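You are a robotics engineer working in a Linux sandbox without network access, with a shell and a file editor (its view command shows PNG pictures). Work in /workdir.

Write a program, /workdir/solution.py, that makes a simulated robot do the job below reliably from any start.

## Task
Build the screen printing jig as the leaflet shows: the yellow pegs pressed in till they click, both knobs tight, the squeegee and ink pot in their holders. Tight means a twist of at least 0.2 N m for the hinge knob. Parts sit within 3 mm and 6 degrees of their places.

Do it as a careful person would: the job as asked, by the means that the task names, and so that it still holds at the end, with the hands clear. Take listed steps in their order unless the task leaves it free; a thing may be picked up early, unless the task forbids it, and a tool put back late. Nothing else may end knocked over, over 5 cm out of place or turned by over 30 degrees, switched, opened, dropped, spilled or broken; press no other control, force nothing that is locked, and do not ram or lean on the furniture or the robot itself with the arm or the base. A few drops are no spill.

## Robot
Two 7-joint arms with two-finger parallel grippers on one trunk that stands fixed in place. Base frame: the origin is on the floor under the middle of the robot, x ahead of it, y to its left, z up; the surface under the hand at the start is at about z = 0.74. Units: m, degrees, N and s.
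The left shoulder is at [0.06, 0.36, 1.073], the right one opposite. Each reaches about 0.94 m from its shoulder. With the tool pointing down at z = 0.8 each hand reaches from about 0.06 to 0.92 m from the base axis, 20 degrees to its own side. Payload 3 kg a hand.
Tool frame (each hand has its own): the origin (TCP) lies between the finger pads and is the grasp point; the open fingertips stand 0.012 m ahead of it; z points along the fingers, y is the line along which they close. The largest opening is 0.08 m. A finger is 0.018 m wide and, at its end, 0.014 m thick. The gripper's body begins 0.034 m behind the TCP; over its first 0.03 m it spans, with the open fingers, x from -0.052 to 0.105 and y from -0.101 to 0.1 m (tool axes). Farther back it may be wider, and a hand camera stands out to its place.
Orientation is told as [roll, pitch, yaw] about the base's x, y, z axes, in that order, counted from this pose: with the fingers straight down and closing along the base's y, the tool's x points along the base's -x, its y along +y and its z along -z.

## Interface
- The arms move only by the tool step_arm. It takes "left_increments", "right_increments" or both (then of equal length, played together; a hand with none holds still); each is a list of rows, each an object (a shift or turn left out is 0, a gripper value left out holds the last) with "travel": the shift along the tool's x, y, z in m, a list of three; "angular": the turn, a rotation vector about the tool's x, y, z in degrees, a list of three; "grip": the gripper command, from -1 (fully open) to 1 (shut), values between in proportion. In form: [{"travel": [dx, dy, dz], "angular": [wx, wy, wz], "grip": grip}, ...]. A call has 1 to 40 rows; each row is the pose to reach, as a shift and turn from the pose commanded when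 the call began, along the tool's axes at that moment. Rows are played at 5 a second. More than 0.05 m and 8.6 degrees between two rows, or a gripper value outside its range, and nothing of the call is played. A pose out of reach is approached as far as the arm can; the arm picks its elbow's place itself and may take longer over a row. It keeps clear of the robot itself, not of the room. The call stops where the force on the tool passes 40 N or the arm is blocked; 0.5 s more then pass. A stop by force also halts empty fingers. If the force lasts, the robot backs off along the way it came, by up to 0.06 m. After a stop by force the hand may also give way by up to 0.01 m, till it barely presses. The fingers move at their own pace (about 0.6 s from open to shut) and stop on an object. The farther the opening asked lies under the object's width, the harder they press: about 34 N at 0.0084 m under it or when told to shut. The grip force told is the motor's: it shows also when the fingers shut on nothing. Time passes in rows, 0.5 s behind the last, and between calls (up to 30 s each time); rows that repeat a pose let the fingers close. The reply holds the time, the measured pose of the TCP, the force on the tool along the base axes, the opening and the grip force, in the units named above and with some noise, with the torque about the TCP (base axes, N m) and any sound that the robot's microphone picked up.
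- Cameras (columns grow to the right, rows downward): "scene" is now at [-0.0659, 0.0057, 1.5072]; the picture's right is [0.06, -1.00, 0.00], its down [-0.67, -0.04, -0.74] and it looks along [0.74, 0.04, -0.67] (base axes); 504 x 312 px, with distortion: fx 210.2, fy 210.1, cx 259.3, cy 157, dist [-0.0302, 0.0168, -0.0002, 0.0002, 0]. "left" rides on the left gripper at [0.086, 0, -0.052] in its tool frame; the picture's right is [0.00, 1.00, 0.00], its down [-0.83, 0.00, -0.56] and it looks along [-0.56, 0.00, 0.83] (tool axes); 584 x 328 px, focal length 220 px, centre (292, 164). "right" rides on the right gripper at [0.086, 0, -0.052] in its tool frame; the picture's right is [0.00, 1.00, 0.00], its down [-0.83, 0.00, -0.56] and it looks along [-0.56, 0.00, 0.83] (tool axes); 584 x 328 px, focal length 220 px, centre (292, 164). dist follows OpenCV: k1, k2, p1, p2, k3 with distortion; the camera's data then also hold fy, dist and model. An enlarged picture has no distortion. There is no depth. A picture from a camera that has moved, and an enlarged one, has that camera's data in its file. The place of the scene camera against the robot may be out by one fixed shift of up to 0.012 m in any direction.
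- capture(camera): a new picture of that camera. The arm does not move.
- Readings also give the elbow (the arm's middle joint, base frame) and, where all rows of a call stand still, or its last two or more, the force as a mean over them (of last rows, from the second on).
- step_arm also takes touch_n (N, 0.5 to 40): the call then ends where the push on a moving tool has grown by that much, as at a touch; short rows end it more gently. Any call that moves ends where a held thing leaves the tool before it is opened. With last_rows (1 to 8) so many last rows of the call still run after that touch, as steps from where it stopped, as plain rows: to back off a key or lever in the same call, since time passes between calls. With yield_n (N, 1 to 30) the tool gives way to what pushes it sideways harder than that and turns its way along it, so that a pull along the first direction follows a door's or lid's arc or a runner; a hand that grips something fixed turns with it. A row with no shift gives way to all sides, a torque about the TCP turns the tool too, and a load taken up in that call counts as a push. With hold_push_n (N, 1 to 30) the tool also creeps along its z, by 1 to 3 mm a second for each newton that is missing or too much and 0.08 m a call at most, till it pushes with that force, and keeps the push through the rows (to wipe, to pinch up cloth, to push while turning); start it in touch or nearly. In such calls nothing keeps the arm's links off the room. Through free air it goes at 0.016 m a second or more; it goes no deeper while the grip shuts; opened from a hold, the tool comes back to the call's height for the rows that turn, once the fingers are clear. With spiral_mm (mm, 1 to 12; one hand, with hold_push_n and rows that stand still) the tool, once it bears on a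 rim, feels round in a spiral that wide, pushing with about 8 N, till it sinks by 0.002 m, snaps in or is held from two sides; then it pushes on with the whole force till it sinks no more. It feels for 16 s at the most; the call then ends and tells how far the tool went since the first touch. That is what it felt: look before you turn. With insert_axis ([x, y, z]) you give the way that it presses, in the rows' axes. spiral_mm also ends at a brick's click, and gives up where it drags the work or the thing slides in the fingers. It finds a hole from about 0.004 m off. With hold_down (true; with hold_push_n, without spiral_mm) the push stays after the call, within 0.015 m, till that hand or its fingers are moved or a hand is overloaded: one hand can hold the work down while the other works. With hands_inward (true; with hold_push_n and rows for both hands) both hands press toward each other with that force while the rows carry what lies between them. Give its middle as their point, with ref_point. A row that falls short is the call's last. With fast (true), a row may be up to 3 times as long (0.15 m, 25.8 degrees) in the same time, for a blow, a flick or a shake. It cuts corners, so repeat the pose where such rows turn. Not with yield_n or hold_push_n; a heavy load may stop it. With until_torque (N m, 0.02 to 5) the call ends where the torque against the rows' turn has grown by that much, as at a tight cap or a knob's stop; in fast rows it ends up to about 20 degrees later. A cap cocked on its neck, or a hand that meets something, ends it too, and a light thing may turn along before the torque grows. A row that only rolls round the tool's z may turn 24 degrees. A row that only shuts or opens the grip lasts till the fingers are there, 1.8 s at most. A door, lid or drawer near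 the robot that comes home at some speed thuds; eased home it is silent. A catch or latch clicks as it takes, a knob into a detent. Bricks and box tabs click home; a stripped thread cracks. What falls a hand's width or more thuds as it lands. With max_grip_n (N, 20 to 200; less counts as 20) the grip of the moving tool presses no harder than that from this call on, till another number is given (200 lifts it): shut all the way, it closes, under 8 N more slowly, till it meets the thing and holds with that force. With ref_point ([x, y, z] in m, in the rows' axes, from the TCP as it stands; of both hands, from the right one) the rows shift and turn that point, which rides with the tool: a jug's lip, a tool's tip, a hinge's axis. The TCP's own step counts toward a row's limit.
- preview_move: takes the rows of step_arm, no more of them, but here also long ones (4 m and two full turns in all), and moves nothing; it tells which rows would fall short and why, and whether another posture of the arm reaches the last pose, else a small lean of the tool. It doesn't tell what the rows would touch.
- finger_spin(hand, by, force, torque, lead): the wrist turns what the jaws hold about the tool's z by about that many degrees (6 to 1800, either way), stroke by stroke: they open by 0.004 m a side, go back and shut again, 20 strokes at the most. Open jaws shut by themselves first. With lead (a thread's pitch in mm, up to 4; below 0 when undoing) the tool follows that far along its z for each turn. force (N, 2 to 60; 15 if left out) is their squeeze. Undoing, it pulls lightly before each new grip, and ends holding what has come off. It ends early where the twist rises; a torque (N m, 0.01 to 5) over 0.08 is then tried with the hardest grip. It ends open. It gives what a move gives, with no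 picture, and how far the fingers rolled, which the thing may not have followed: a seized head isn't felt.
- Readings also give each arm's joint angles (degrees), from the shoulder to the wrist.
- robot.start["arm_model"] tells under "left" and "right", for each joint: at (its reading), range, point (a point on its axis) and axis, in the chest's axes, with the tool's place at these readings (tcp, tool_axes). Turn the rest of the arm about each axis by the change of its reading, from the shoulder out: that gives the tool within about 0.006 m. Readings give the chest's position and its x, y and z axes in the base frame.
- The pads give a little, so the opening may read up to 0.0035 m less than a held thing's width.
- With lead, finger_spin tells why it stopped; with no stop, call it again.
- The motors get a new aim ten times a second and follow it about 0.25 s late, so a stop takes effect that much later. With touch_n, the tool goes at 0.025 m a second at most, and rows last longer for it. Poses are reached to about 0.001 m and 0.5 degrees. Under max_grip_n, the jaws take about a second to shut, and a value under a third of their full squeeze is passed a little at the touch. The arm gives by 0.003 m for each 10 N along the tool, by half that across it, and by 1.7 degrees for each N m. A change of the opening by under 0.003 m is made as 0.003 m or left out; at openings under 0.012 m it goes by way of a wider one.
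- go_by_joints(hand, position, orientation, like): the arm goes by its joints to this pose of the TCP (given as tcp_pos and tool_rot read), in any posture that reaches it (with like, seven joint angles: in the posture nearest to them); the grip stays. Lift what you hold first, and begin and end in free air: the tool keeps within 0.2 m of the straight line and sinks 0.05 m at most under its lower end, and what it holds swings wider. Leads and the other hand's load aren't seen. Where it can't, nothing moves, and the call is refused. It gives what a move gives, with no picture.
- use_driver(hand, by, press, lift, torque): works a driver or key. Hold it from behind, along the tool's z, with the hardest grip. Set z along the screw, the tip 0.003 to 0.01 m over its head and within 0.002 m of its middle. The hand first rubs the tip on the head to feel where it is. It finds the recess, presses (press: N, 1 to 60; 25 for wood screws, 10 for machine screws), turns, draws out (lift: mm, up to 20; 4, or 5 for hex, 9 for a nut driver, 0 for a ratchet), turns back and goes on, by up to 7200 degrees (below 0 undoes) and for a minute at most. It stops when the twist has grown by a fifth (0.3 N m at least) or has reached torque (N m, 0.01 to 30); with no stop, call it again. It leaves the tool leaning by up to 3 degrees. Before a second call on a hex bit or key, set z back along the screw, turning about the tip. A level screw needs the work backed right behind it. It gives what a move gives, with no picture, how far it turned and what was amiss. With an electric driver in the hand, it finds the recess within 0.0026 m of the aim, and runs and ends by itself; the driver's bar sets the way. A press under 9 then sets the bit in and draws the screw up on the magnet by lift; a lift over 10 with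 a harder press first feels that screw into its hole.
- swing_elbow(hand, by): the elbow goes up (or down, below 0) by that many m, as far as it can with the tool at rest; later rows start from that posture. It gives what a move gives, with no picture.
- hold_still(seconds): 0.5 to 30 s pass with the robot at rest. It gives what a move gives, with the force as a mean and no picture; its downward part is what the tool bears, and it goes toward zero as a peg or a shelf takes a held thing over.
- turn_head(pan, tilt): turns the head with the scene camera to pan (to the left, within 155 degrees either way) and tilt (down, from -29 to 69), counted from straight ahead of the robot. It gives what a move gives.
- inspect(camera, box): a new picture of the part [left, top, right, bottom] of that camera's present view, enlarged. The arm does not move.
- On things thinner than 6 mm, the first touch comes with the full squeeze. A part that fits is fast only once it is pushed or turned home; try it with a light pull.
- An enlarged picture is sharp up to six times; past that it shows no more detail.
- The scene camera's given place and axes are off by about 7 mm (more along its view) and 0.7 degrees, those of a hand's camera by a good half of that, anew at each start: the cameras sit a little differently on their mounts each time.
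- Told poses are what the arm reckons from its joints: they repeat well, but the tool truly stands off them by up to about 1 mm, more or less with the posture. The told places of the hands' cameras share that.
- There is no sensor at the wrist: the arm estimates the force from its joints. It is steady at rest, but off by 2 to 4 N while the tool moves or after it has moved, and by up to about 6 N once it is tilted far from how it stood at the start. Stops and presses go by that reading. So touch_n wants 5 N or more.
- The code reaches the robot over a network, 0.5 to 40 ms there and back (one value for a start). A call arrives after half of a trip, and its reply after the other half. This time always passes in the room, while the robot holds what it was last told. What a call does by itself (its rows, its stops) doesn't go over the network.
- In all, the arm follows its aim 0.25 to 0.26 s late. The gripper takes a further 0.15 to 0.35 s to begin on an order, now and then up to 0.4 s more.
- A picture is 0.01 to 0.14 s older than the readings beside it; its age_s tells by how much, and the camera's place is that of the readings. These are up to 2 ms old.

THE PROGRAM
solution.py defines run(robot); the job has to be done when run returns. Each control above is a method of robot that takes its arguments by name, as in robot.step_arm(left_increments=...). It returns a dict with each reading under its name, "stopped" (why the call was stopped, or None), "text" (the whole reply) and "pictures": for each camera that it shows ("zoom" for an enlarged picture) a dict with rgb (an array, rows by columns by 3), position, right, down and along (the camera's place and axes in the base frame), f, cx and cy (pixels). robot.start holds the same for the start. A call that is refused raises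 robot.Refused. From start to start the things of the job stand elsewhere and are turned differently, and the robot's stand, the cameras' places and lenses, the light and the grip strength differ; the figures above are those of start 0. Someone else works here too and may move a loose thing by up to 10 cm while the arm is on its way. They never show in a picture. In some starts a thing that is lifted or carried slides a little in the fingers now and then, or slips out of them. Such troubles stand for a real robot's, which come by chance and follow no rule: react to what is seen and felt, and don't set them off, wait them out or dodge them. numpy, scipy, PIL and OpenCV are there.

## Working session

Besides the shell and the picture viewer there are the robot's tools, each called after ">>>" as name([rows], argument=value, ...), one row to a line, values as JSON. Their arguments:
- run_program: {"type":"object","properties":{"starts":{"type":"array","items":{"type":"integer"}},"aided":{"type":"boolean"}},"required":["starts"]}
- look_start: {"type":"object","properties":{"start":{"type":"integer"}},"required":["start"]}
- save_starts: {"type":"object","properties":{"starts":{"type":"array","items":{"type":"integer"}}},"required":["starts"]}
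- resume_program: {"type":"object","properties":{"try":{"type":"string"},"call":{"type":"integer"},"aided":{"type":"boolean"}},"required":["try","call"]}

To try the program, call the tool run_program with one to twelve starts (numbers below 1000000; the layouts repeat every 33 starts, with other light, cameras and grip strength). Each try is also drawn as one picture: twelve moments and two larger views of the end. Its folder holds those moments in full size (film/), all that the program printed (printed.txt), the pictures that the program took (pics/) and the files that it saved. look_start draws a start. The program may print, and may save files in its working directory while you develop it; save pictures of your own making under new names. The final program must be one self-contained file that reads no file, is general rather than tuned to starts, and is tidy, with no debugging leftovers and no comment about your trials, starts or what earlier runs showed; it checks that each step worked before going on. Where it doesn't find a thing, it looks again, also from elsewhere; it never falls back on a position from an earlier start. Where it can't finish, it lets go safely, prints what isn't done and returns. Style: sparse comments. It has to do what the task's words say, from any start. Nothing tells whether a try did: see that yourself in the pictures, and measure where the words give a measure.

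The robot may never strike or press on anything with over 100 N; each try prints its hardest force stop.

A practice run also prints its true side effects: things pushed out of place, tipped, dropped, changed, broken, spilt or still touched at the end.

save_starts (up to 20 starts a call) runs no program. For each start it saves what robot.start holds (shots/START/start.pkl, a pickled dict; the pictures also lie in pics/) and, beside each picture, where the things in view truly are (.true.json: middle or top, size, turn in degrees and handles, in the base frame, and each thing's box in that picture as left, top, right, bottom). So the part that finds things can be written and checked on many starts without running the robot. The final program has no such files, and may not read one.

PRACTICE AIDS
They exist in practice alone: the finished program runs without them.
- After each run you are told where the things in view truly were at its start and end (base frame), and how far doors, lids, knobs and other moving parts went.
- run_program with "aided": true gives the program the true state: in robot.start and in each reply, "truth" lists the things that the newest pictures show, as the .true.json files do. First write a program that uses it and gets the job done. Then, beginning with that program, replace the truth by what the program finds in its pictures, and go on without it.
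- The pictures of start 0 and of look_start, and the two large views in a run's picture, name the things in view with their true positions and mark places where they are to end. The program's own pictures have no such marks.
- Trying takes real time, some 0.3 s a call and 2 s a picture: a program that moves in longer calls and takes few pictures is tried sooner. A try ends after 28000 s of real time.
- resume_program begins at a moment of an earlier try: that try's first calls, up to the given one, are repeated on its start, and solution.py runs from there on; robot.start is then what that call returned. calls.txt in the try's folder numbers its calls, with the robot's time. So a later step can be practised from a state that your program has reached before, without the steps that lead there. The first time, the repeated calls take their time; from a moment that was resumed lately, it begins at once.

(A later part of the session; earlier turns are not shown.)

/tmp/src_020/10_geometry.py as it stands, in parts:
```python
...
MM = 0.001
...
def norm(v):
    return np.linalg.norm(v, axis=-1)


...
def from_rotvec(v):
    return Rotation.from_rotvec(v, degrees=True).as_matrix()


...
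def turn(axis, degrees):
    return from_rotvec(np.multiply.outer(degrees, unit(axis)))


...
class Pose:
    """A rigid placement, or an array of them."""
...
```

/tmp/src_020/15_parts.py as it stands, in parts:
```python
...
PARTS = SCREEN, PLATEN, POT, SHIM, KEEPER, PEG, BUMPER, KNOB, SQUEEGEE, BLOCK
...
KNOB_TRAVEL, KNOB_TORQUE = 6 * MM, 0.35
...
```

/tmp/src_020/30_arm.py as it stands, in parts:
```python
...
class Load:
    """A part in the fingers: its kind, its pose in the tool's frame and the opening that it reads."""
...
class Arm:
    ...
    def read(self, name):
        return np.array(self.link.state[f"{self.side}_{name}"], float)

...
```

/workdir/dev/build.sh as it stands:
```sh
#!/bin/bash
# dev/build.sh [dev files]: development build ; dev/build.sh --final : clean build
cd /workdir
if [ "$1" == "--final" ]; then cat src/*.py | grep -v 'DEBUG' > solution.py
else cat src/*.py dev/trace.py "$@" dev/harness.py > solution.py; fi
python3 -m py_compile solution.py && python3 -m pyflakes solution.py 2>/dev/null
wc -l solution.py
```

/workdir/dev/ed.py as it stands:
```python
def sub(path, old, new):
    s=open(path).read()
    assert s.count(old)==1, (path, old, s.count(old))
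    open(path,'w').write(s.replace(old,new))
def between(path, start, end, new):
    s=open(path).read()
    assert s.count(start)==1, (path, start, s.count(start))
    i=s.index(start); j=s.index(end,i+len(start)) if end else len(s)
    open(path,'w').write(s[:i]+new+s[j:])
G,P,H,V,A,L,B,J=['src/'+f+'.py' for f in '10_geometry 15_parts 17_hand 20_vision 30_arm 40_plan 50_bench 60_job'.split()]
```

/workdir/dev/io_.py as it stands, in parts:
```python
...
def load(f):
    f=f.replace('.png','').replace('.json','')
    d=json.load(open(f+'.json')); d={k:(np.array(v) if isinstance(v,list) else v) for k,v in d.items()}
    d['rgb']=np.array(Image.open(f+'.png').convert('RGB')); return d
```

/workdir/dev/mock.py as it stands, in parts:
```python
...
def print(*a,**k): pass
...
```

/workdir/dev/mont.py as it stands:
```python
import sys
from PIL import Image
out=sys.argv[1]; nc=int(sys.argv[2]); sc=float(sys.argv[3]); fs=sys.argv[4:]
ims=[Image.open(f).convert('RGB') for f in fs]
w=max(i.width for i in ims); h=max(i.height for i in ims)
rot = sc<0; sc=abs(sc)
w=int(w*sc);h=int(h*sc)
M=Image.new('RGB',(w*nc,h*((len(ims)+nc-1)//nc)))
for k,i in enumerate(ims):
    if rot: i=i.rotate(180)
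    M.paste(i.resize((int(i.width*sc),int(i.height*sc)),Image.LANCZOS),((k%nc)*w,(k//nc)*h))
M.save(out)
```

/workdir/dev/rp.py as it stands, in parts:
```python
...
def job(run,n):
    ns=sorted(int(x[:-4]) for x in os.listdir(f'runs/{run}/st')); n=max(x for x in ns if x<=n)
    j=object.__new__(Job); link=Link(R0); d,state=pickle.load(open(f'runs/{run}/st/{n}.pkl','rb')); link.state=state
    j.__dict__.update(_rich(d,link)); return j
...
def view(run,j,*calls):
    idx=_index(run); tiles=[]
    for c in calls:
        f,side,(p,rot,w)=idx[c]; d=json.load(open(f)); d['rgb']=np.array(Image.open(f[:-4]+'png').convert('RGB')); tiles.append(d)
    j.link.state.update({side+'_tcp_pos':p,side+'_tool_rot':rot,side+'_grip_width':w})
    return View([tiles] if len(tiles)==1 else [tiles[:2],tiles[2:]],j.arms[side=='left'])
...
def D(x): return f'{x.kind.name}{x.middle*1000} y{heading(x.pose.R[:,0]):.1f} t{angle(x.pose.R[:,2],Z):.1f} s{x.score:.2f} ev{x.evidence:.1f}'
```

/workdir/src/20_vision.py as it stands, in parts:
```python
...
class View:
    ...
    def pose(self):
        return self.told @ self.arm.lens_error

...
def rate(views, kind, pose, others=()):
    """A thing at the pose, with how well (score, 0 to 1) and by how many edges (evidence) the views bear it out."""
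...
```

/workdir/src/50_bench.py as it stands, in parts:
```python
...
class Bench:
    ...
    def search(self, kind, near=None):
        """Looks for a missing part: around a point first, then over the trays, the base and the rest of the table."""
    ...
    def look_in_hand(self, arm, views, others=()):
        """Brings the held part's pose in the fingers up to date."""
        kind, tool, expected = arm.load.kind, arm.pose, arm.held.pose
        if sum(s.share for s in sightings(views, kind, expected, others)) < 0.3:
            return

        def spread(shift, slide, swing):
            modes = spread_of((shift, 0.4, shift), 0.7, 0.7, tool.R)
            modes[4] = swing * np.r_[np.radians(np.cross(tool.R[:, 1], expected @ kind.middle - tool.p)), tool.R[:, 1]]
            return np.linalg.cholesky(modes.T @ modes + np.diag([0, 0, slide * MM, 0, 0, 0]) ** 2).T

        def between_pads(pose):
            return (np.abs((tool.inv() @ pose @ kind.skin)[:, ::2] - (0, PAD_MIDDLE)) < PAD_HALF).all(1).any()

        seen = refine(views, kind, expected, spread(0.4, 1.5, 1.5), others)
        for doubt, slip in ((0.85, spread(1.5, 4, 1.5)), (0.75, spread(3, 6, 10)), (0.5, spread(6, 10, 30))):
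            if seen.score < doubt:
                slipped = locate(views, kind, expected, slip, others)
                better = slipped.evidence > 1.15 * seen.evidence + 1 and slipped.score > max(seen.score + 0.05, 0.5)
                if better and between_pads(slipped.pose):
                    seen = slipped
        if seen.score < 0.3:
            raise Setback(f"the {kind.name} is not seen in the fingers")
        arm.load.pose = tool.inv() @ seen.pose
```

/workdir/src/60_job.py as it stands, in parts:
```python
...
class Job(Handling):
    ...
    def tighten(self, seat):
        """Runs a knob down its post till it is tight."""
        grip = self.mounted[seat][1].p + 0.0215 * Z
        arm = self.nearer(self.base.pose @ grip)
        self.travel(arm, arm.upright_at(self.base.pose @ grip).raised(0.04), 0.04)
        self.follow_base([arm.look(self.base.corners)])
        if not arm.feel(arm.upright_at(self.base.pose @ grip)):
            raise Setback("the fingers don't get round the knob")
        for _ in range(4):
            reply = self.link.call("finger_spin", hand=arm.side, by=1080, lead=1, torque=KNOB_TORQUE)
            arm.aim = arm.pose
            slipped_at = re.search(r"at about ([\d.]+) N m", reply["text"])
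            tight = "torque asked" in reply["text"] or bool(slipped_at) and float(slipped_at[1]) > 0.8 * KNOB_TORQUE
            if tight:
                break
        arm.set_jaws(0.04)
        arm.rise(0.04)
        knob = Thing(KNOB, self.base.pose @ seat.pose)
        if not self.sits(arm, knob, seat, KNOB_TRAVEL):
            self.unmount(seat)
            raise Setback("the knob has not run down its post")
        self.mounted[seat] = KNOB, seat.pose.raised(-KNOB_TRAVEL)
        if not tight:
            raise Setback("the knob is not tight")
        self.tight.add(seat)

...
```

```bash
cd /workdir; cat > /tmp/t5.py <<'E'
exec(open('dev/rp.py').read())
K={k.name:k for k in PARTS}; ims=[]
_ref=refine
for run,n in (('020_start34',689),):
    l=[x for x in open(f'runs/{run}/ev.txt',errors='ignore') if x.startswith(f'{n} ') and 'look_in_hand' in x][0]
    m=re.search(r'^(\d+) .*look_in_hand ([a-z ]+)\[.* s([\d.]+).* in \[([^\]]*)\]\[([^\]]*)\]',l)
    j=job(run,n); v=view(run,j,n-1); arm=v.arm; kind=K[m[2]]
    ref=Pose(np.array(m[4].split(),float)/1000,from_rotvec(np.array(m[5].split(),float)))
    def refine(*a):
        t=_ref(*a); print('    from',D(rate(a[0],a[1],a[2])),'\n    to  ',D(t)); return t
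    rng=np.random.default_rng(0)
    for k in range(5):
        arm.load=Load(kind,Pose(rng.normal(0,.3,3)*(1,0,1)*MM,turn(Y,rng.normal(0,.5)))@ref,arm.width); j.look_in_hand(arm,[v]); e=norm(arm.load.pose@kind.corners-ref@kind.corners).max()/MM; print('  err',round(e,1))
E
python3 /tmp/t5.py; grep -ah 'look_in_hand squeegee' runs/019_start*/ev.txt runs/020_start*/ev.txt | cut -c1-140
```

```text
    from squeegee[774.25 -49.01 823.17] y-88.3 t0.4 s0.92 ev42.9 
    to   squeegee[774.72 -49.08 823.49] y-87.0 t0.5 s0.77 ev34.4
    from squeegee[774.87 -48.56 828.32] y-88.0 t0.9 s0.32 ev-2.4 
    to   squeegee[774.4  -49.42 825.77] y-88.5 t0.2 s0.42 ev5.5
  err 1.4
    from squeegee[774.25 -49.16 822.95] y-88.3 t0.8 s0.88 ev40.9 
    to   squeegee[774.74 -49.28 823.46] y-86.9 t0.5 s0.73 ev31.4
    from squeegee[774.98 -50.19 828.38] y-88.2 t1.1 s0.26 ev-6.6 
    to   squeegee[774.39 -49.48 825.5 ] y-88.5 t0.4 s0.40 ev3.6
    from squeegee[774.2  -46.94 814.81] y-88.5 t21.6 s0.19 ev-17.7 
    to   squeegee[774.2  -42.46 812.75] y-88.4 t25.1 s0.74 ev29.2
  err 1.5
    from squeegee[774.25 -49.11 823.63] y-88.3 t0.3 s0.92 ev43.5 
    to   squeegee[774.72 -49.15 823.5 ] y-87.0 t0.5 s0.77 ev34.3
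    from squeegee[775.16 -49.28 828.46] y-88.1 t0.9 s0.28 ev-5.2 
    to   squeegee[774.4  -49.45 825.81] y-88.5 t0.2 s0.42 ev5.7
  err 1.4
    from squeegee[774.27 -49.58 824.09] y-88.3 t0.1 s0.90 ev42.3 
    to   squeegee[774.7  -49.46 823.5 ] y-87.1 t0.5 s0.79 ev36.1
    from squeegee[775.01 -49.16 828.19] y-88.0 t0.9 s0.30 ev-4.1 
    to   squeegee[774.41 -49.63 826.07] y-88.4 t1.0 s0.42 ev5.5
  err 1.4
    from squeegee[774.25 -49.05 823.19] y-88.3 t0.8 s0.89 ev41.9 
    to   squeegee[774.75 -49.19 823.47] y-86.9 t0.5 s0.72 ev30.6
    from squeegee[774.98 -50.23 828.54] y-88.7 t1.0 s0.27 ev-6.0 
    to   squeegee[774.4  -49.43 825.49] y-88.5 t0.4 s0.40 ev3.7
    from squeegee[774.69 -46.86 814.62] y-88.3 t21.7 s0.20 ev-16.8 
    to   squeegee[774.52 -41.07 812.88] y-86.4 t24.9 s0.68 ev37.8
  err 1.5
584 t1366  = look_in_hand squeegee[858.5 -257.2 782.7] y-119.7 t90.1 s0.96 in [26.9 0.2 1.6][58.0 -57.3 -76.0] 
587 t1372  = look_in_hand squeegee[674.4 6.1 869.5] y24.3 t53.2 s0.90 in [27.2 0.4 1.5][58.2 -57.3 -76.0] 
590 t1380  = look_in_hand squeegee[674.5 5.7 869.5] y24.2 t53.2 s0.91 in [27.3 0.5 1.4][58.2 -57.3 -76.1] 
601 t1401  = look_in_hand squeegee[774.7 51.0 822.6] y89.3 t0.2 s0.88 in [4.7 0.4 40.4][-179.5 -0.4 12.2] 
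612 t1418  = look_in_hand squeegee[776.4 52.5 822.4] y89.8 t0.2 s0.86 in [5.0 0.6 40.1][-179.4 -0.4 12.3] 
676 t1476  = look_in_hand squeegee[774.0 -50.3 823.1] y90.9 t0.7 s1.00 in [-22.6 0.1 33.1][-100.4 100.7 -42.1] 
606 t1581  = look_in_hand squeegee[763.8 -101.4 823.4] y90.0 t0.2 s0.85 in [-8.8 -0.2 43.0][0.1 -172.4 -0.1] 
558 t1382  = look_in_hand squeegee[764.1 -99.6 824.8] y-89.6 t0.2 s0.98 in [-1.2 0.4 38.0][123.5 -123.4 -8.0] 
651 t1467  = look_in_hand squeegee[773.5 50.0 824.4] y89.8 t0.5 s0.90 in [1.9 0.2 45.2][-0.6 -157.5 0.5] 
662 t1460  = look_in_hand squeegee[788.6 -101.2 823.0] y-89.6 t0.0 s0.99 in [1.0 0.0 38.6][123.7 -123.4 -7.7] 
595 t1345  = look_in_hand squeegee[783.2 -151.0 821.2] y-89.9 t0.3 s0.95 in [0.3 0.2 40.4][180.0 0.3 -0.7] 
672 t1783  = look_in_hand squeegee[803.9 -196.7 783.1] y33.4 t98.5 s0.82 in [24.2 0.2 4.9][63.6 -63.5 -72.8] 
675 t1788  = look_in_hand squeegee[682.6 7.1 858.2] y-35.0 t52.9 s0.82 in [24.5 0.1 4.9][63.6 -63.8 -72.8] 
678 t1794  = look_in_hand squeegee[682.8 7.0 858.3] y-35.0 t52.9 s0.83 in [25.1 0.2 5.3][63.6 -63.8 -72.8] 
689 t1814  = look_in_hand squeegee[774.2 -49.0 823.4] y-88.3 t0.3 s0.92 in [1.9 0.4 44.5][-0.6 -157.5 0.3] 
620 t1405  = look_in_hand squeegee[793.5 0.9 821.9] y89.7 t0.3 s0.99 in [5.4 0.1 37.8][-119.2 -119.4 15.6] 
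626 t1461  = look_in_hand squeegee[869.1 -389.1 794.8] y-64.8 t89.9 s0.89 in [19.4 -0.1 7.0][63.5 -63.7 -72.9] 
629 t1466  = look_in_hand squeegee[681.9 10.0 850.2] y-41.0 t56.6 s0.92 in [19.6 -0.1 7.1][63.4 -63.6 -73.0] 
643 t1490  = look_in_hand squeegee[765.1 -100.9 823.8] y-90.1 t0.3 s0.89 in [3.9 0.0 46.8][0.5 -150.1 -0.0] 
640 t1462  = look_in_hand squeegee[698.1 40.1 787.5] y-59.4 t90.1 s0.87 in [23.9 -0.2 -1.3][51.9 -52.4 -78.7] 
660 t1500  = look_in_hand squeegee[700.7 41.3 783.1] y-60.1 t89.8 s0.91 in [26.5 0.1 4.8][63.6 -63.6 -73.0] 
664 t1505  = look_in_hand squeegee[683.0 -5.2 856.8] y-159.9 t48.7 s0.91 in [27.0 0.3 5.1][63.5 -63.5 -72.9] 
677 t1532  = look_in_hand squeegee[791.0 -152.7 820.9] y-90.3 t0.5 s0.77 in [1.2 -0.1 47.1][-180.0 -0.6 0.7] 
617 t1395  = look_in_hand squeegee[788.0 -152.7 822.8] y90.3 t0.9 s0.94 in [12.8 -0.1 39.1][-110.2 -109.7 30.5] 
598 t1376  = look_in_hand squeegee[774.4 -51.5 823.2] y-90.6 t0.5 s0.83 in [-9.3 -0.3 42.8][-179.0 -0.2 11.8] 
563 t1351  = look_in_hand squeegee[875.6 -530.5 776.3] y-148.7 t92.1 s0.97 in [22.6 0.1 5.4][46.8 -46.7 -80.4] 
566 t1357  = look_in_hand squeegee[677.5 14.6 851.2] y-19.7 t71.2 s0.65 in [22.6 0.3 5.6][46.7 -46.7 -80.4] 
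569 t1362  = look_in_hand squeegee[677.0 14.1 850.9] y-19.6 t71.7 s1.00 in [22.6 0.4 5.1][46.3 -46.5 -80.9] 
580 t1386  = look_in_hand squeegee[771.2 -54.2 824.0] y-90.7 t0.1 s0.91 in [15.5 -0.2 36.2][115.1 -114.7 -22.6] 
```

```bash
cd /workdir; sed -i -E "s/\(0.75, spread\(3, 6, 10\)\), \(0.5, spread\(6, 10, 30\)\)/(0.62, spread(2, 5, 10)), (0.48, spread(5, 8, 30))/" src/50_bench.py; (timeout 500 python3 dev/b_hand.py 3 runs/020_start* runs/018_start1[456] > /tmp/b1.txt 2>&1 &) ; timeout 500 python3 dev/b_hand.py 4 runs/019_start* runs/018_start1[789] runs/018_start41 > /tmp/b2.txt 2>&1; sleep 3; grep -h 'lost\|none' /tmp/b1.txt /tmp/b2.txt; tail -28 src/50_bench.py
```

```text
none 159 lost [0 0] >2 [0 0] >4 [0 0] >10 [0 0]
shift 159 lost [7 1] >2 [49 36] >4 [14  5] >10 [4 0]
swing 159 lost [2 1] >2 [32 29] >4 [18 16] >10 [5 3]
slide 159 lost [18  3] >2 [47 19] >4 [26 11] >10 [10  1]
019_start49 506 screen none [5.4 5.4]
018_start41 431 screen none [0.5 3.5]
none 174 lost [0 0] >2 [2 2] >4 [1 1] >10 [0 0]
shift 174 lost [9 1] >2 [51 40] >4 [22  6] >10 [11  1]
swing 174 lost [3 2] >2 [37 37] >4 [16 13] >10 [6 4]
slide 174 lost [24  2] >2 [56 24] >4 [28  9] >10 [10  1]
            for found in find(views, BASE, 1, self.table + 0.003, lambda p: norm(p - middle) < 0.1, []):
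                self.base.pose = flat(*found.pose.p[:2], self.base.pose.p[2], heading(found.pose.R[:, 0]))
            self.follow_base(views)

    def look_in_hand(self, arm, views, others=()):
        """Brings the held part's pose in the fingers up to date."""
        kind, tool, expected = arm.load.kind, arm.pose, arm.held.pose
        if sum(s.share for s in sightings(views, kind, expected, others)) < 0.3:
            return

        def spread(shift, slide, swing):
            modes = spread_of((shift, 0.4, shift), 0.7, 0.7, tool.R)
            modes[4] = swing * np.r_[np.radians(np.cross(tool.R[:, 1], expected @ kind.middle - tool.p)), tool.R[:, 1]]
            return np.linalg.cholesky(modes.T @ modes + np.diag([0, 0, slide * MM, 0, 0, 0]) ** 2).T

        def between_pads(pose):
            return (np.abs((tool.inv() @ pose @ kind.skin)[:, ::2] - (0, PAD_MIDDLE)) < PAD_HALF).all(1).any()

        seen = refine(views, kind, expected, spread(0.4, 1.5, 1.5), others)
        for doubt, slip in ((0.85, spread(1.5, 4, 1.5)), (0.62, spread(2, 5, 10)), (0.48, spread(5, 8, 30))):
            if seen.score < doubt:
                slipped = locate(views, kind, expected, slip, others)
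                better = slipped.evidence > 1.15 * seen.evidence + 1 and slipped.score > max(seen.score + 0.05, 0.5)
                if better and between_pads(slipped.pose):
                    seen = slipped
        if seen.score < 0.3:
            raise Setback(f"the {kind.name} is not seen in the fingers")
        arm.load.pose = tool.inv() @ seen.pose
```

```bash
cd /workdir; python3 - <<'E'
exec(open('dev/ed.py').read())
sub(J,'by=1080, lead=1, torque=KNOB_TORQUE)','by=1080, lead=1, force=30, torque=KNOB_TORQUE)')
E
dev/build.sh; cp -r src /tmp/src_022; timeout 550 python3 dev/mock.py 6 2>&1 | tail -5
```

```text
2507 solution.py
6 985s/283/cpu25/166MB  pull74 peg:R peg:RH5w7 peg:RD7w24 peg:RH4w7 bump:R plat:R shim:L shim:R bloc:L bloc:R scre:L keep:L keep:R knob:L knob:R ink :R sque:R(push) ['r load hits tray@pick<work_on']
```

>>> run_program(starts=[45,46,72,51,52,67,68])

```text
start 45: the program ran to its end; ended at 1441 s after 658 calls; force stops 1, the hardest at 40 N; side effects: none; picture: runs/022_start45/film.png
truly, at the start (base frame, m): printing jig base middle [0.732, 0.05, 0.771], turned -90.0 degrees; screen bumper middle [0.722, -0.285, 0.764], turned -90.0 degrees; tag platen middle [0.879, -0.322, 0.755], turned 44.0 degrees; hinge shim middle [0.627, 0.46, 0.76], turned -90.0 degrees; hinge block middle [0.627, 0.407, 0.759], turned -90.0 degrees; keeper plate middle [0.668, 0.308, 0.751], turned 171.0 degrees; hinge shim middle [0.653, -0.392, 0.751], turned -54.0 degrees; hinge block middle [0.627, -0.248, 0.759], turned -90.0 degrees; keeper plate middle [0.624, -0.111, 0.751], turned -138.0 degrees; tag screen middle [0.821, 0.378, 0.756], turned -17.0 degrees; tag squeegee middle [0.812, -0.185, 0.777], turned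 -90.0 degrees; sealed ink pot middle [0.621, 0.264, 0.77], turned 6.0 degrees; register peg middle [0.763, -0.124, 0.755], turned 151.0 degrees; register peg middle [0.687, -0.167, 0.755], turned -52.0 degrees; register peg middle [0.752, -0.213, 0.755], turned -49.0 degrees; hinge knob middle [0.684, 0.219, 0.757], turned -92.0 degrees
truly, at the end (base frame, m): printing jig base middle [0.728, 0.048, 0.771], turned -91.0 degrees; tag platen middle [0.705, 0.048, 0.762], turned 89.0 degrees; hinge shim middle [0.806, 0.132, 0.759], turned -91.0 degrees; hinge block middle [0.806, 0.132, 0.774], turned -91.0 degrees; keeper plate middle [0.806, 0.131, 0.788], turned -91.0 degrees; hinge shim middle [0.801, -0.038, 0.759], turned 89.0 degrees; hinge block middle [0.801, -0.038, 0.774], turned -91.0 degrees; keeper plate middle [0.802, -0.038, 0.788], turned -91.0 degrees; tag screen middle [0.712, 0.048, 0.78], turned -92.0 degrees; tag squeegee middle [0.833, 0.046, 0.784], turned 89.0 degrees; sealed ink pot middle [0.646, -0.04, 0.777], turned -25.0 degrees; register peg middle [0.746, 0.085, 0.759], turned -96.0 degrees; register peg middle [0.666, 0.086, 0.758], turned -80.0 degrees; register peg middle [0.64, 0.05, 0.758], turned -159.0 degrees; hinge knob middle [0.827, 0.131, 0.8], turned -109.0 degrees; hinge knob middle [0.824, -0.039, 0.8], turned 83.0 degrees
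Setback: the screen slipped out.
Setback: the base is not back in its place.
The jig is built.

start 46: the program ran to its end; ended at 1378 s after 609 calls; force stops 0; side effects: none; picture: runs/022_start46/film.png
truly, at the start (base frame, m): printing jig base middle [0.732, -0.05, 0.771], turned -90.0 degrees; screen bumper middle [0.767, -0.344, 0.761], turned 47.0 degrees; tag platen middle [0.842, -0.397, 0.755], turned 161.0 degrees; hinge shim middle [0.655, 0.385, 0.752], turned 97.0 degrees; hinge block middle [0.62, 0.331, 0.759], turned -63.0 degrees; keeper plate middle [0.694, 0.114, 0.751], turned 78.0 degrees; hinge shim middle [0.627, -0.392, 0.76], turned -93.0 degrees; hinge block middle [0.651, -0.317, 0.759], turned -107.0 degrees; keeper plate middle [0.627, -0.227, 0.751], turned 173.0 degrees; tag screen middle [0.801, 0.245, 0.756], turned -90.0 degrees; tag squeegee middle [0.866, -0.283, 0.757], turned 87.0 degrees; sealed ink pot middle [0.627, 0.135, 0.77], turned -90.0 degrees; register peg middle [0.767, -0.235, 0.755], turned 86.0 degrees; register peg middle [0.696, -0.443, 0.755], turned 93.0 degrees; register peg middle [0.748, -0.386, 0.755], turned -50.0 degrees; hinge knob middle [0.669, 0.188, 0.757], turned -110.0 degrees
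truly, at the end (base frame, m): printing jig base middle [0.726, -0.05, 0.771], turned -89.0 degrees; screen bumper middle [0.618, -0.051, 0.759], turned 4.0 degrees; tag platen middle [0.703, -0.05, 0.762], turned 90.0 degrees; hinge shim middle [0.8, 0.036, 0.759], turned -89.0 degrees; hinge block middle [0.8, 0.036, 0.774], turned -89.0 degrees; keeper plate middle [0.8, 0.036, 0.788], turned 91.0 degrees; hinge shim middle [0.802, -0.134, 0.759], turned -89.0 degrees; hinge block middle [0.802, -0.134, 0.774], turned -89.0 degrees; keeper plate middle [0.802, -0.134, 0.788], turned 90.0 degrees; tag screen middle [0.71, -0.05, 0.78], turned -89.0 degrees; tag squeegee middle [0.83, -0.049, 0.784], turned 90.0 degrees; sealed ink pot middle [0.647, -0.141, 0.777], turned -107.0 degrees; register peg middle [0.663, -0.014, 0.758], turned -137.0 degrees; register peg middle [0.637, -0.051, 0.759], turned -18.0 degrees; hinge knob middle [0.822, 0.036, 0.8], turned -118.0 degrees; hinge knob middle [0.824, -0.134, 0.8], turned 104.0 degrees
The jig is built.

start 72: the program ran to its end; ended at 1413 s after 664 calls; force stops 0; side effects: none; picture: runs/022_start72/film.png
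truly, at the start (base frame, m): printing jig base middle [0.771, -0.01, 0.771], turned -2.0 degrees; screen bumper middle [0.749, -0.318, 0.761], turned -4.0 degrees; tag platen middle [0.838, -0.429, 0.755], turned -154.0 degrees; hinge shim middle [0.677, 0.41, 0.76], turned -90.0 degrees; hinge block middle [0.803, 0.432, 0.759], turned 61.0 degrees; keeper plate middle [0.677, 0.304, 0.759], turned -90.0 degrees; hinge shim middle [0.701, -0.389, 0.752], turned -72.0 degrees; hinge block middle [0.677, -0.298, 0.759], turned -90.0 degrees; keeper plate middle [0.677, -0.245, 0.759], turned -90.0 degrees; tag screen middle [0.851, 0.295, 0.756], turned -90.0 degrees; tag squeegee middle [0.89, -0.324, 0.775], turned -19.0 degrees; sealed ink pot middle [0.68, 0.16, 0.77], turned 52.0 degrees; register peg middle [0.808, -0.194, 0.755], turned -127.0 degrees; register peg middle [0.772, -0.235, 0.763], turned -90.0 degrees; register peg middle [0.814, -0.27, 0.755], turned 57.0 degrees; hinge knob middle [0.677, 0.245, 0.757], turned -90.0 degrees
truly, at the end (base frame, m): printing jig base middle [0.766, -0.011, 0.771], turned 3.0 degrees; screen bumper middle [0.772, -0.119, 0.759], turned 19.0 degrees; tag platen middle [0.767, -0.033, 0.762], turned -177.0 degrees; hinge shim middle [0.848, 0.068, 0.759], turned -178.0 degrees; hinge block middle [0.848, 0.068, 0.774], turned 3.0 degrees; keeper plate middle [0.847, 0.069, 0.788], turned -176.0 degrees; hinge shim middle [0.678, 0.06, 0.759], turned 3.0 degrees; hinge block middle [0.678, 0.06, 0.774], turned 3.0 degrees; keeper plate middle [0.678, 0.06, 0.788], turned 3.0 degrees; tag screen middle [0.766, -0.027, 0.78], turned 3.0 degrees; tag squeegee middle [0.76, 0.094, 0.784], turned 3.0 degrees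; sealed ink pot middle [0.86, -0.086, 0.777], turned 34.0 degrees; register peg middle [0.733, -0.075, 0.758], turned -55.0 degrees; register peg middle [0.729, 0.005, 0.758], turned -65.0 degrees; register peg middle [0.771, -0.099, 0.758], turned -47.0 degrees; hinge knob middle [0.846, 0.09, 0.8], turned -108.0 degrees
Setback: the peg slipped out.
Setback: the bumper is not where it was.
Setback: the bumper has gone from its place.
The jig is built.

start 51: the program ran to its end; ended at 1423 s after 625 calls; force stops 0; side effects: none; picture: runs/022_start51/film.png
truly, at the start (base frame, m): printing jig base middle [0.782, -0.05, 0.771], turned -90.0 degrees; screen bumper middle [0.788, -0.416, 0.761], turned -169.0 degrees; tag platen middle [0.88, -0.425, 0.755], turned 146.0 degrees; hinge shim middle [0.69, 0.373, 0.756], turned 128.0 degrees; hinge block middle [0.687, 0.305, 0.759], turned -90.0 degrees; keeper plate middle [0.687, 0.252, 0.759], turned -90.0 degrees; hinge shim middle [0.671, -0.493, 0.751], turned 159.0 degrees; hinge block middle [0.677, -0.348, 0.759], turned -90.0 degrees; keeper plate middle [0.677, -0.295, 0.759], turned -90.0 degrees; tag screen middle [0.86, 0.243, 0.756], turned -90.0 degrees; tag squeegee middle [0.915, -0.277, 0.775], turned -159.0 degrees; sealed ink pot middle [0.81, 0.111, 0.77], turned -106.0 degrees; register peg middle [0.745, -0.212, 0.755], turned 158.0 degrees; register peg middle [0.732, -0.467, 0.755], turned 120.0 degrees; register peg middle [0.816, -0.312, 0.755], turned -38.0 degrees; hinge knob middle [0.724, 0.16, 0.757], turned 23.0 degrees
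truly, at the end (base frame, m): printing jig base middle [0.776, -0.047, 0.771], turned -88.0 degrees; screen bumper middle [0.668, -0.05, 0.759], turned -101.0 degrees; tag platen middle [0.754, -0.048, 0.762], turned 92.0 degrees; hinge shim middle [0.849, 0.041, 0.759], turned 91.0 degrees; hinge block middle [0.849, 0.041, 0.774], turned -88.0 degrees; keeper plate middle [0.848, 0.041, 0.788], turned -88.0 degrees; hinge shim middle [0.853, -0.13, 0.759], turned 92.0 degrees; hinge block middle [0.854, -0.129, 0.774], turned -88.0 degrees; keeper plate middle [0.853, -0.129, 0.788], turned -88.0 degrees; tag screen middle [0.76, -0.047, 0.78], turned -88.0 degrees; tag squeegee middle [0.88, -0.044, 0.784], turned -88.0 degrees; sealed ink pot middle [0.698, -0.14, 0.777], turned -146.0 degrees; register peg middle [0.712, -0.012, 0.759], turned 159.0 degrees; register peg middle [0.688, -0.049, 0.759], turned 5.0 degrees; hinge knob middle [0.87, 0.041, 0.8], turned 16.0 degrees; hinge knob middle [0.876, -0.129, 0.8], turned -107.0 degrees
The jig is built.

start 52: the program ran to its end; ended at 1414 s after 662 calls; force stops 0; side effects: none; picture: runs/022_start52/film.png
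truly, at the start (base frame, m): printing jig base middle [0.732, -0.05, 0.771], turned -90.0 degrees; screen bumper middle [0.74, -0.399, 0.763], turned 57.0 degrees; tag platen middle [0.877, -0.466, 0.755], turned 39.0 degrees; hinge shim middle [0.627, 0.36, 0.76], turned -90.0 degrees; hinge block middle [0.631, 0.2, 0.759], turned 55.0 degrees; keeper plate middle [0.627, 0.254, 0.759], turned -90.0 degrees; hinge shim middle [0.638, -0.445, 0.752], turned -65.0 degrees; hinge block middle [0.651, -0.36, 0.759], turned -144.0 degrees; keeper plate middle [0.621, -0.27, 0.755], turned 98.0 degrees; tag screen middle [0.86, 0.283, 0.756], turned -85.0 degrees; tag squeegee middle [0.858, -0.313, 0.775], turned -63.0 degrees; sealed ink pot middle [0.639, 0.126, 0.77], turned 89.0 degrees; register peg middle [0.679, -0.24, 0.755], turned -30.0 degrees; register peg middle [0.768, -0.262, 0.755], turned 49.0 degrees; register peg middle [0.772, -0.334, 0.755], turned -156.0 degrees; hinge knob middle [0.774, 0.111, 0.757], turned 53.0 degrees
truly, at the end (base frame, m): printing jig base middle [0.728, -0.049, 0.771], turned -89.0 degrees; screen bumper middle [0.62, -0.051, 0.759], turned 59.0 degrees; tag platen middle [0.705, -0.049, 0.762], turned 91.0 degrees; hinge shim middle [0.801, 0.037, 0.759], turned -89.0 degrees; hinge block middle [0.802, 0.037, 0.774], turned 91.0 degrees; keeper plate middle [0.801, 0.037, 0.788], turned -89.0 degrees; hinge shim middle [0.804, -0.133, 0.759], turned -89.0 degrees; hinge block middle [0.805, -0.133, 0.774], turned -89.0 degrees; keeper plate middle [0.804, -0.134, 0.788], turned 91.0 degrees; tag screen middle [0.711, -0.049, 0.78], turned -89.0 degrees; tag squeegee middle [0.832, -0.047, 0.784], turned -89.0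 degrees; sealed ink pot middle [0.649, -0.141, 0.777], turned 74.0 degrees; register peg middle [0.664, -0.014, 0.758], turned -136.0 degrees; register peg middle [0.639, -0.051, 0.759], turned -145.0 degrees; register peg middle [0.744, -0.013, 0.758], turned -85.0 degrees; hinge knob middle [0.824, 0.037, 0.8], turned -19.0 degrees
Setback: the peg slipped out.
The jig is built.

start 67: the program ran to its end; ended at 1433 s after 628 calls; force stops 0; side effects: none; picture: runs/022_start67/film.png
truly, at the start (base frame, m): printing jig base middle [0.732, -0.05, 0.771], turned -90.0 degrees; screen bumper middle [0.733, -0.422, 0.761], turned 57.0 degrees; tag platen middle [0.86, -0.403, 0.755], turned 10.0 degrees; hinge shim middle [0.727, 0.37, 0.752], turned 122.0 degrees; hinge block middle [0.65, 0.334, 0.759], turned -151.0 degrees; keeper plate middle [0.64, 0.214, 0.756], turned -131.0 degrees; hinge shim middle [0.627, -0.401, 0.76], turned -90.0 degrees; hinge block middle [0.638, -0.316, 0.759], turned -171.0 degrees; keeper plate middle [0.653, -0.479, 0.751], turned 98.0 degrees; tag screen middle [0.82, 0.237, 0.756], turned -89.0 degrees; tag squeegee middle [0.806, -0.203, 0.759], turned -151.0 degrees; sealed ink pot middle [0.648, 0.124, 0.77], turned -89.0 degrees; register peg middle [0.722, -0.235, 0.763], turned -90.0 degrees; register peg middle [0.66, -0.256, 0.755], turned 90.0 degrees; register peg middle [0.759, -0.382, 0.755], turned -23.0 degrees; hinge knob middle [0.734, 0.107, 0.757], turned -175.0 degrees
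truly, at the end (base frame, m): printing jig base middle [0.729, -0.053, 0.771], turned -90.0 degrees; screen bumper middle [0.621, -0.052, 0.759], turned -29.0 degrees; tag platen middle [0.707, -0.053, 0.762], turned 90.0 degrees; hinge shim middle [0.804, 0.032, 0.759], turned -90.0 degrees; hinge block middle [0.804, 0.032, 0.774], turned -90.0 degrees; keeper plate middle [0.804, 0.033, 0.788], turned 90.0 degrees; hinge shim middle [0.803, -0.138, 0.759], turned -91.0 degrees; hinge block middle [0.803, -0.138, 0.774], turned 90.0 degrees; keeper plate middle [0.804, -0.138, 0.788], turned 89.0 degrees; tag screen middle [0.711, -0.052, 0.78], turned -90.0 degrees; tag squeegee middle [0.833, -0.052, 0.784], turned -90.0 degrees; sealed ink pot middle [0.648, -0.143, 0.777], turned -112.0 degrees; register peg middle [0.746, -0.016, 0.758], turned -79.0 degrees; register peg middle [0.666, -0.016, 0.759], turned -57.0 degrees; register peg middle [0.64, -0.052, 0.758], turned -28.0 degrees; hinge knob middle [0.826, 0.032, 0.8], turned 157.0 degrees
The jig is built.

start 68: the program ran to its end; ended at 1356 s after 636 calls; force stops 0; side effects: none; picture: runs/022_start68/film.png
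truly, at the start (base frame, m): printing jig base middle [0.732, 0.0, 0.771], turned -90.0 degrees; screen bumper middle [0.732, -0.371, 0.761], turned 93.0 degrees; tag platen middle [0.795, -0.434, 0.755], turned 100.0 degrees; hinge shim middle [0.662, 0.422, 0.759], turned -86.0 degrees; hinge block middle [0.661, 0.163, 0.759], turned -174.0 degrees; keeper plate middle [0.637, 0.297, 0.751], turned 0.0 degrees; hinge shim middle [0.627, -0.351, 0.76], turned -90.0 degrees; hinge block middle [0.624, -0.425, 0.759], turned -158.0 degrees; keeper plate middle [0.627, -0.245, 0.759], turned -90.0 degrees; tag screen middle [0.801, 0.295, 0.756], turned -90.0 degrees; tag squeegee middle [0.797, -0.173, 0.775], turned -170.0 degrees; sealed ink pot middle [0.742, 0.43, 0.77], turned 72.0 degrees; register peg middle [0.722, -0.185, 0.763], turned -90.0 degrees; register peg middle [0.667, -0.315, 0.755], turned -54.0 degrees; register peg middle [0.722, -0.285, 0.763], turned -90.0 degrees; hinge knob middle [0.703, 0.159, 0.757], turned 4.0 degrees
truly, at the end (base frame, m): printing jig base middle [0.728, -0.004, 0.771], turned -91.0 degrees; screen bumper middle [0.62, -0.004, 0.759], turned 28.0 degrees; hinge shim middle [0.804, 0.08, 0.759], turned -90.0 degrees; hinge block middle [0.804, 0.081, 0.774], turned -91.0 degrees; keeper plate middle [0.803, 0.08, 0.788], turned -91.0 degrees; hinge shim middle [0.803, -0.089, 0.759], turned -91.0 degrees; hinge block middle [0.803, -0.09, 0.774], turned -90.0 degrees; keeper plate middle [0.802, -0.089, 0.788], turned -91.0 degrees; tag screen middle [0.712, -0.004, 0.78], turned -91.0 degrees; tag squeegee middle [0.833, -0.005, 0.784], turned 89.0 degrees; sealed ink pot middle [0.647, -0.094, 0.777],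 turned -81.0 degrees; register peg middle [0.745, 0.032, 0.759], turned -100.0 degrees; hinge knob middle [0.826, 0.08, 0.8], turned -9.0 degrees; hinge knob middle [0.824, -0.09, 0.8], turned -52.0 degrees; small yellow t-shirt middle [0.697, 0.608, 0.775], its own corners (two of the hem, then the upper outer ends) [[0.619, 0.601, 0.745], [0.691, 0.611, 0.745], [0.748, 0.507, 0.745], [0.643, 0.683, 0.745]], the middle of its top edge [0.782, 0.583, 0.749], 21% lying open; shirt tote middle [0.802, 0.595, 0.77], turned -90.0 degrees
Setback: the bumper is not where it was.
Setback: the bumper has gone from its place.
Setback: the keeper slipped out.
The jig is built.
```

```bash
cd /workdir; grep -a -A14 '> put_base_back' runs/022_start45/ev.txt | head -30 | cut -c1-150; grep -a 'stopped:' runs/022_start45/log.txt | grep -av 'touch\|twist' | cut -c1-330; echo; grep -a -B3 -A16 'screen slipped' runs/022_start45/ev.txt | cut -c1-150; for d in runs/022_start*; do echo $d $(grep -a 'fingers rolled' $d/log.txt | sed -E 's/.*fingers rolled: ([0-9.]+).*strokes: ([0-9]+)(.*)/\1(\2)\3/; s/ \| stopped: the twist at the wrist rose to the torque asked for/ T;/' | cut -c1-200); done; head -c 1500 runs/022_start72/ev.txt
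```

```text
627 t1389 > put_base_back  
627 t1389  > push  L [532.1 53.5 757.6] yaw-1 tilt0 [73 -2 0] 0.080 35
637 t1413  = follow_base base[680.4 50.0 773.1] y-1.1 t0.0 s0.67 
637 t1413 ! put_base_back the base is not back in its place base[680.4 50.0 773.1] y-1.1 t0.0 s0.69
637 t1413 > recover  
640 t1415  = follow_base base[680.4 49.9 773.1] y-1.1 t0.0 s0.69 
640 t1415 SNAP put_base_back  mem314
640 t1415 > put_base_back  
640 t1415  > push  L [543.4 52.5 757.6] yaw-1 tilt0 [63 -1 0] 0.080 35
649 t1434  = follow_base base[730.3 48.0 773.1] y-1.3 t0.0 s0.67 
649 t1434 > check  
652 t1436  = follow_base base[730.3 47.9 773.1] y-1.3 t0.0 s0.68 
654 t1436   = follow_base base[730.4 47.8 773.1] y-1.3 t0.0 s0.68 
654 t1436  = sits True ink pot[648.1 -40.9 776.5] y88.5 t0.6 s0.89 
656 t1436   = follow_base base[730.4 47.7 773.1] y-1.3 t0.0 s0.69 
656 t1436  = sits True squeegee[834.9 45.3 784.3] y-91.4 t0.3 s0.98 

415 t741 = examine screen[822.2 378.8 756.1] y72.5 t0.3 s0.71 
415 t741 > pick  screen[822.2 378.8 756.1] y72.5 t0.3 s0.71 L seat c0.4 w14 tilt0 at[-57 58 16] z[0.0 0.0 -1.0]
421 t750  = grip w13.9 screen[821.7 378.7 756.0] y72.6 t0.3 s0.85 
424 t753 ! pick the screen slipped out screen[821.7 378.7 756.0] y72.6 t0.3 s0.85
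424 t753 > recover  
429 t762  = follow_base base[672.6 51.7 773.1] y-0.3 t0.0 s0.83 
429 t762 SNAP work_on screen mem314
429 t762 > search  screen [822 379 782]
447 t777 = examine screen[822.9 379.6 756.1] y72.5 t0.3 s0.72 
447 t777 > pick  screen[822.9 379.6 756.1] y72.5 t0.3 s0.72 L seat c0.7 w14 tilt0 at[-74 58 16] z[0.0 0.0 -1.0]
453 t789  = grip w13.9 screen[822.0 379.1 756.0] y72.5 t0.3 s0.71 
459 t797  = look_in_hand screen[656.2 51.8 808.1] y-0.3 t0.3 s0.85 in [74.6 58.5 16.9][-179.7 -0.4 -0.3] 
459 t797  = follow_base base[672.6 51.7 773.1] y-0.3 t0.0 s0.00 
459 t797 = line_up [673.0 109.9 787.4] yaw180 tilt0 
461 t803 = insert True off[-0.4 -0.1 0.2] 
465 t806  = follow_base base[672.6 51.7 773.1] y-0.3 t0.0 s0.00 
465 t806 = sits True screen[655.5 51.6 779.1] y-0.8 t0.2 s0.82 
465 t806 SNAP work_on keeper mem314
471 t815 = examine keeper[669.8 307.9 751.1] y80.9 t0.0 s0.76 
471 t815 > pick  keeper[669.8 307.9 751.1] y80.9 t0.0 s0.76 L seat c1.1 w22 tilt0 at[-0 0 15] z[0.0 0.0 -1.0]
runs/022_start45 1060.0(7) 900.0(6) 209.0(4) T; 1060.0(7) 890.0(6) 209.0(4) T;
runs/022_start46 1060.0(7) 900.0(6) 208.0(4) T; 1060.0(7) 900.0(6) 209.0(4) T;
runs/022_start51 1060.0(7) 890.0(6) 209.0(4) T; 1060.0(7) 900.0(6) 208.0(4) T;
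runs/022_start52 1060.0(7) 900.0(6) 209.0(4) T; 1060.0(7) 900.0(6) 209.0(4) T;
runs/022_start67 1060.0(7) 900.0(6) 208.0(4) T; 1060.0(7) 900.0(6) 208.0(4) T;
runs/022_start68 1060.0(7) 900.0(6) 209.0(4) T; 1060.0(7) 890.0(6) 209.0(4) T;
runs/022_start72 1060.0(7) 900.0(6) 216.0(4) T; 1080.0(7) 900.0(6) 183.0(4) T;
0 t0 > prepare  
0 t0  > find_base  0
26 t45   = feel_base  
32 t64   = feel_base 0.755 
32 t64  = find_base base[771.5 -9.8 772.8] y87.7 t0.1 s0.84 [0.1 -0.8 2.1][0.06 -0.35 0.10] [-1.5 1.7 2.8][-0.14 0.29 -0.38] 
32 t64  > stock_up  L 0
52 t85  = stock_up 
      screen[851.6 295.5 755.2] y-0.0 t0.3 s0.76
      ink pot[681.2 161.0 770.5] y31.2 t0.6 s0.70
      shim[678.2 410.7 759.7] y-0.0 t0.6 s0.95
      keeper[678.4 304.6 759.0] y0.1 t1.3 s0.80
      knob[678.2 246.3 757.2] y8.0 t4.3 s0.82
      block[804.3 433.0 758.8] y150.9 t2.8 s0.74 cpu11
52 t85  > stock_up  R 0
69 t113  = stock_up 
      platen[838.6 -429.6 755.6] y115.8 t0.4 s0.84
      shim[702.1 -389.7 751.5] y18.3 t0.2 s0.79
      keeper[677.9 -246.1 757.5] y-0.3 t3.9 s0.73
      peg[815.4 -271.0 754.9] y56.9 t89.8 s0.87
      peg[809.6 -195.0 754.6] y-126.1 t86.4 s0.85
      peg[773.0 -236.1 762.8] y1.8 t0.4 s0.92
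      bumper[750.0 -319.0 760.0] y4.1 t0.6 s0.92
      knob[677.9 -185.8 755.6] y-0.0 t1.3 s0.76
      squeegee[890.7 -325.0 776.2] y160.7 t0.6 s0.82
      block[678.1 -299.4 758.4] y-0.1 t0.6 s0.61 cpu23
69 t113  SNAP draw_base_near 0 mem316
69 t113  > draw_base_near  0
71 t140   = follow_base base[770.8 -9.8 772.8] y87.6 t0.0 s0.69 
79 t156   = follow_base base[704.4 -13.4 772.8] y90.7 t0.0 s0.83 
79 t156 SNAP work_on peg mem316
85 t172 = examine peg[772.0 -235.2 763.0] y0.5 t0.1 s0.94 
85 t172 > pick  peg[772.0 -235.2 763.0] y0.5 t0.1 s0.94 R seat c0.2 w14 tilt0 at[-0 0 23] z[0.0 0.0 -1.0]
90 t182 
```

```bash
cd /workdir; ls runs/022_start72/film runs/022_start72/pics | head -30; python3 dev/mont.py /tmp/m.png 2 1.0 runs/022_start72/pics/*_scene.png runs/017_start39/pics/*_scene.png; python3 - <<'E'
import glob,json
for f in sorted(glob.glob('shots/*/pics/*scene.true.json')+glob.glob('shots/*/*scene.true.json'))[:40]:
    t=json.load(open(f)); t=t if isinstance(t,list) else t.get('things',t)
    print(f.split('/')[1],[(x['centre'],x.get('yaw',x.get('turn'))) for x in t if 'base' in x['name']])
E
```

```text
runs/022_start72/film:
00_0s.png
01_33s.png
02_74s.png
03_152s.png
04_224s.png
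05_314s.png
06_398s.png
07_564s.png
08_783s.png
09_1004s.png
10_1215s.png
11_1413s.png

runs/022_start72/pics:
000_left.json
000_left.png
000_right.json
000_right.png
000_scene.json
000_scene.png
005_scene.json
005_scene.png
007_zoom.json
007_zoom.png
010_zoom.json
010_zoom.png
012_zoom.json
012_zoom.png
015_zoom.json
0 [([0.732, 0.05, 0.771], -90.0)]
1 [([0.732, -0.05, 0.771], -90.0)]
10 [([0.732, -0.05, 0.771], -90.0)]
11 [([0.732, -0.05, 0.771], -90.0)]
12 [([0.732, 0.05, 0.771], -90.0)]
13 [([0.732, -0.05, 0.771], -90.0)]
14 [([0.732, -0.1, 0.771], -90.0)]
15 [([0.732, 0.05, 0.771], -90.0)]
16 [([0.782, -0.1, 0.771], -90.0)]
17 [([0.732, -0.15, 0.771], -90.0)]
18 [([0.782, -0.05, 0.771], -90.0)]
19 [([0.732, -0.05, 0.771], -90.0)]
2 [([0.732, 0.0, 0.771], -90.0)]
3 [([0.732, -0.1, 0.771], -90.0)]
4 [([0.782, -0.15, 0.771], -90.0)]
5 [([0.732, -0.05, 0.771], -90.0)]
6 [([0.771, -0.01, 0.771], -2.0)]
7 [([0.782, -0.15, 0.771], -90.0)]
8 [([0.782, -0.1, 0.771], -90.0)]
9 [([0.732, -0.1, 0.771], -90.0)]
```

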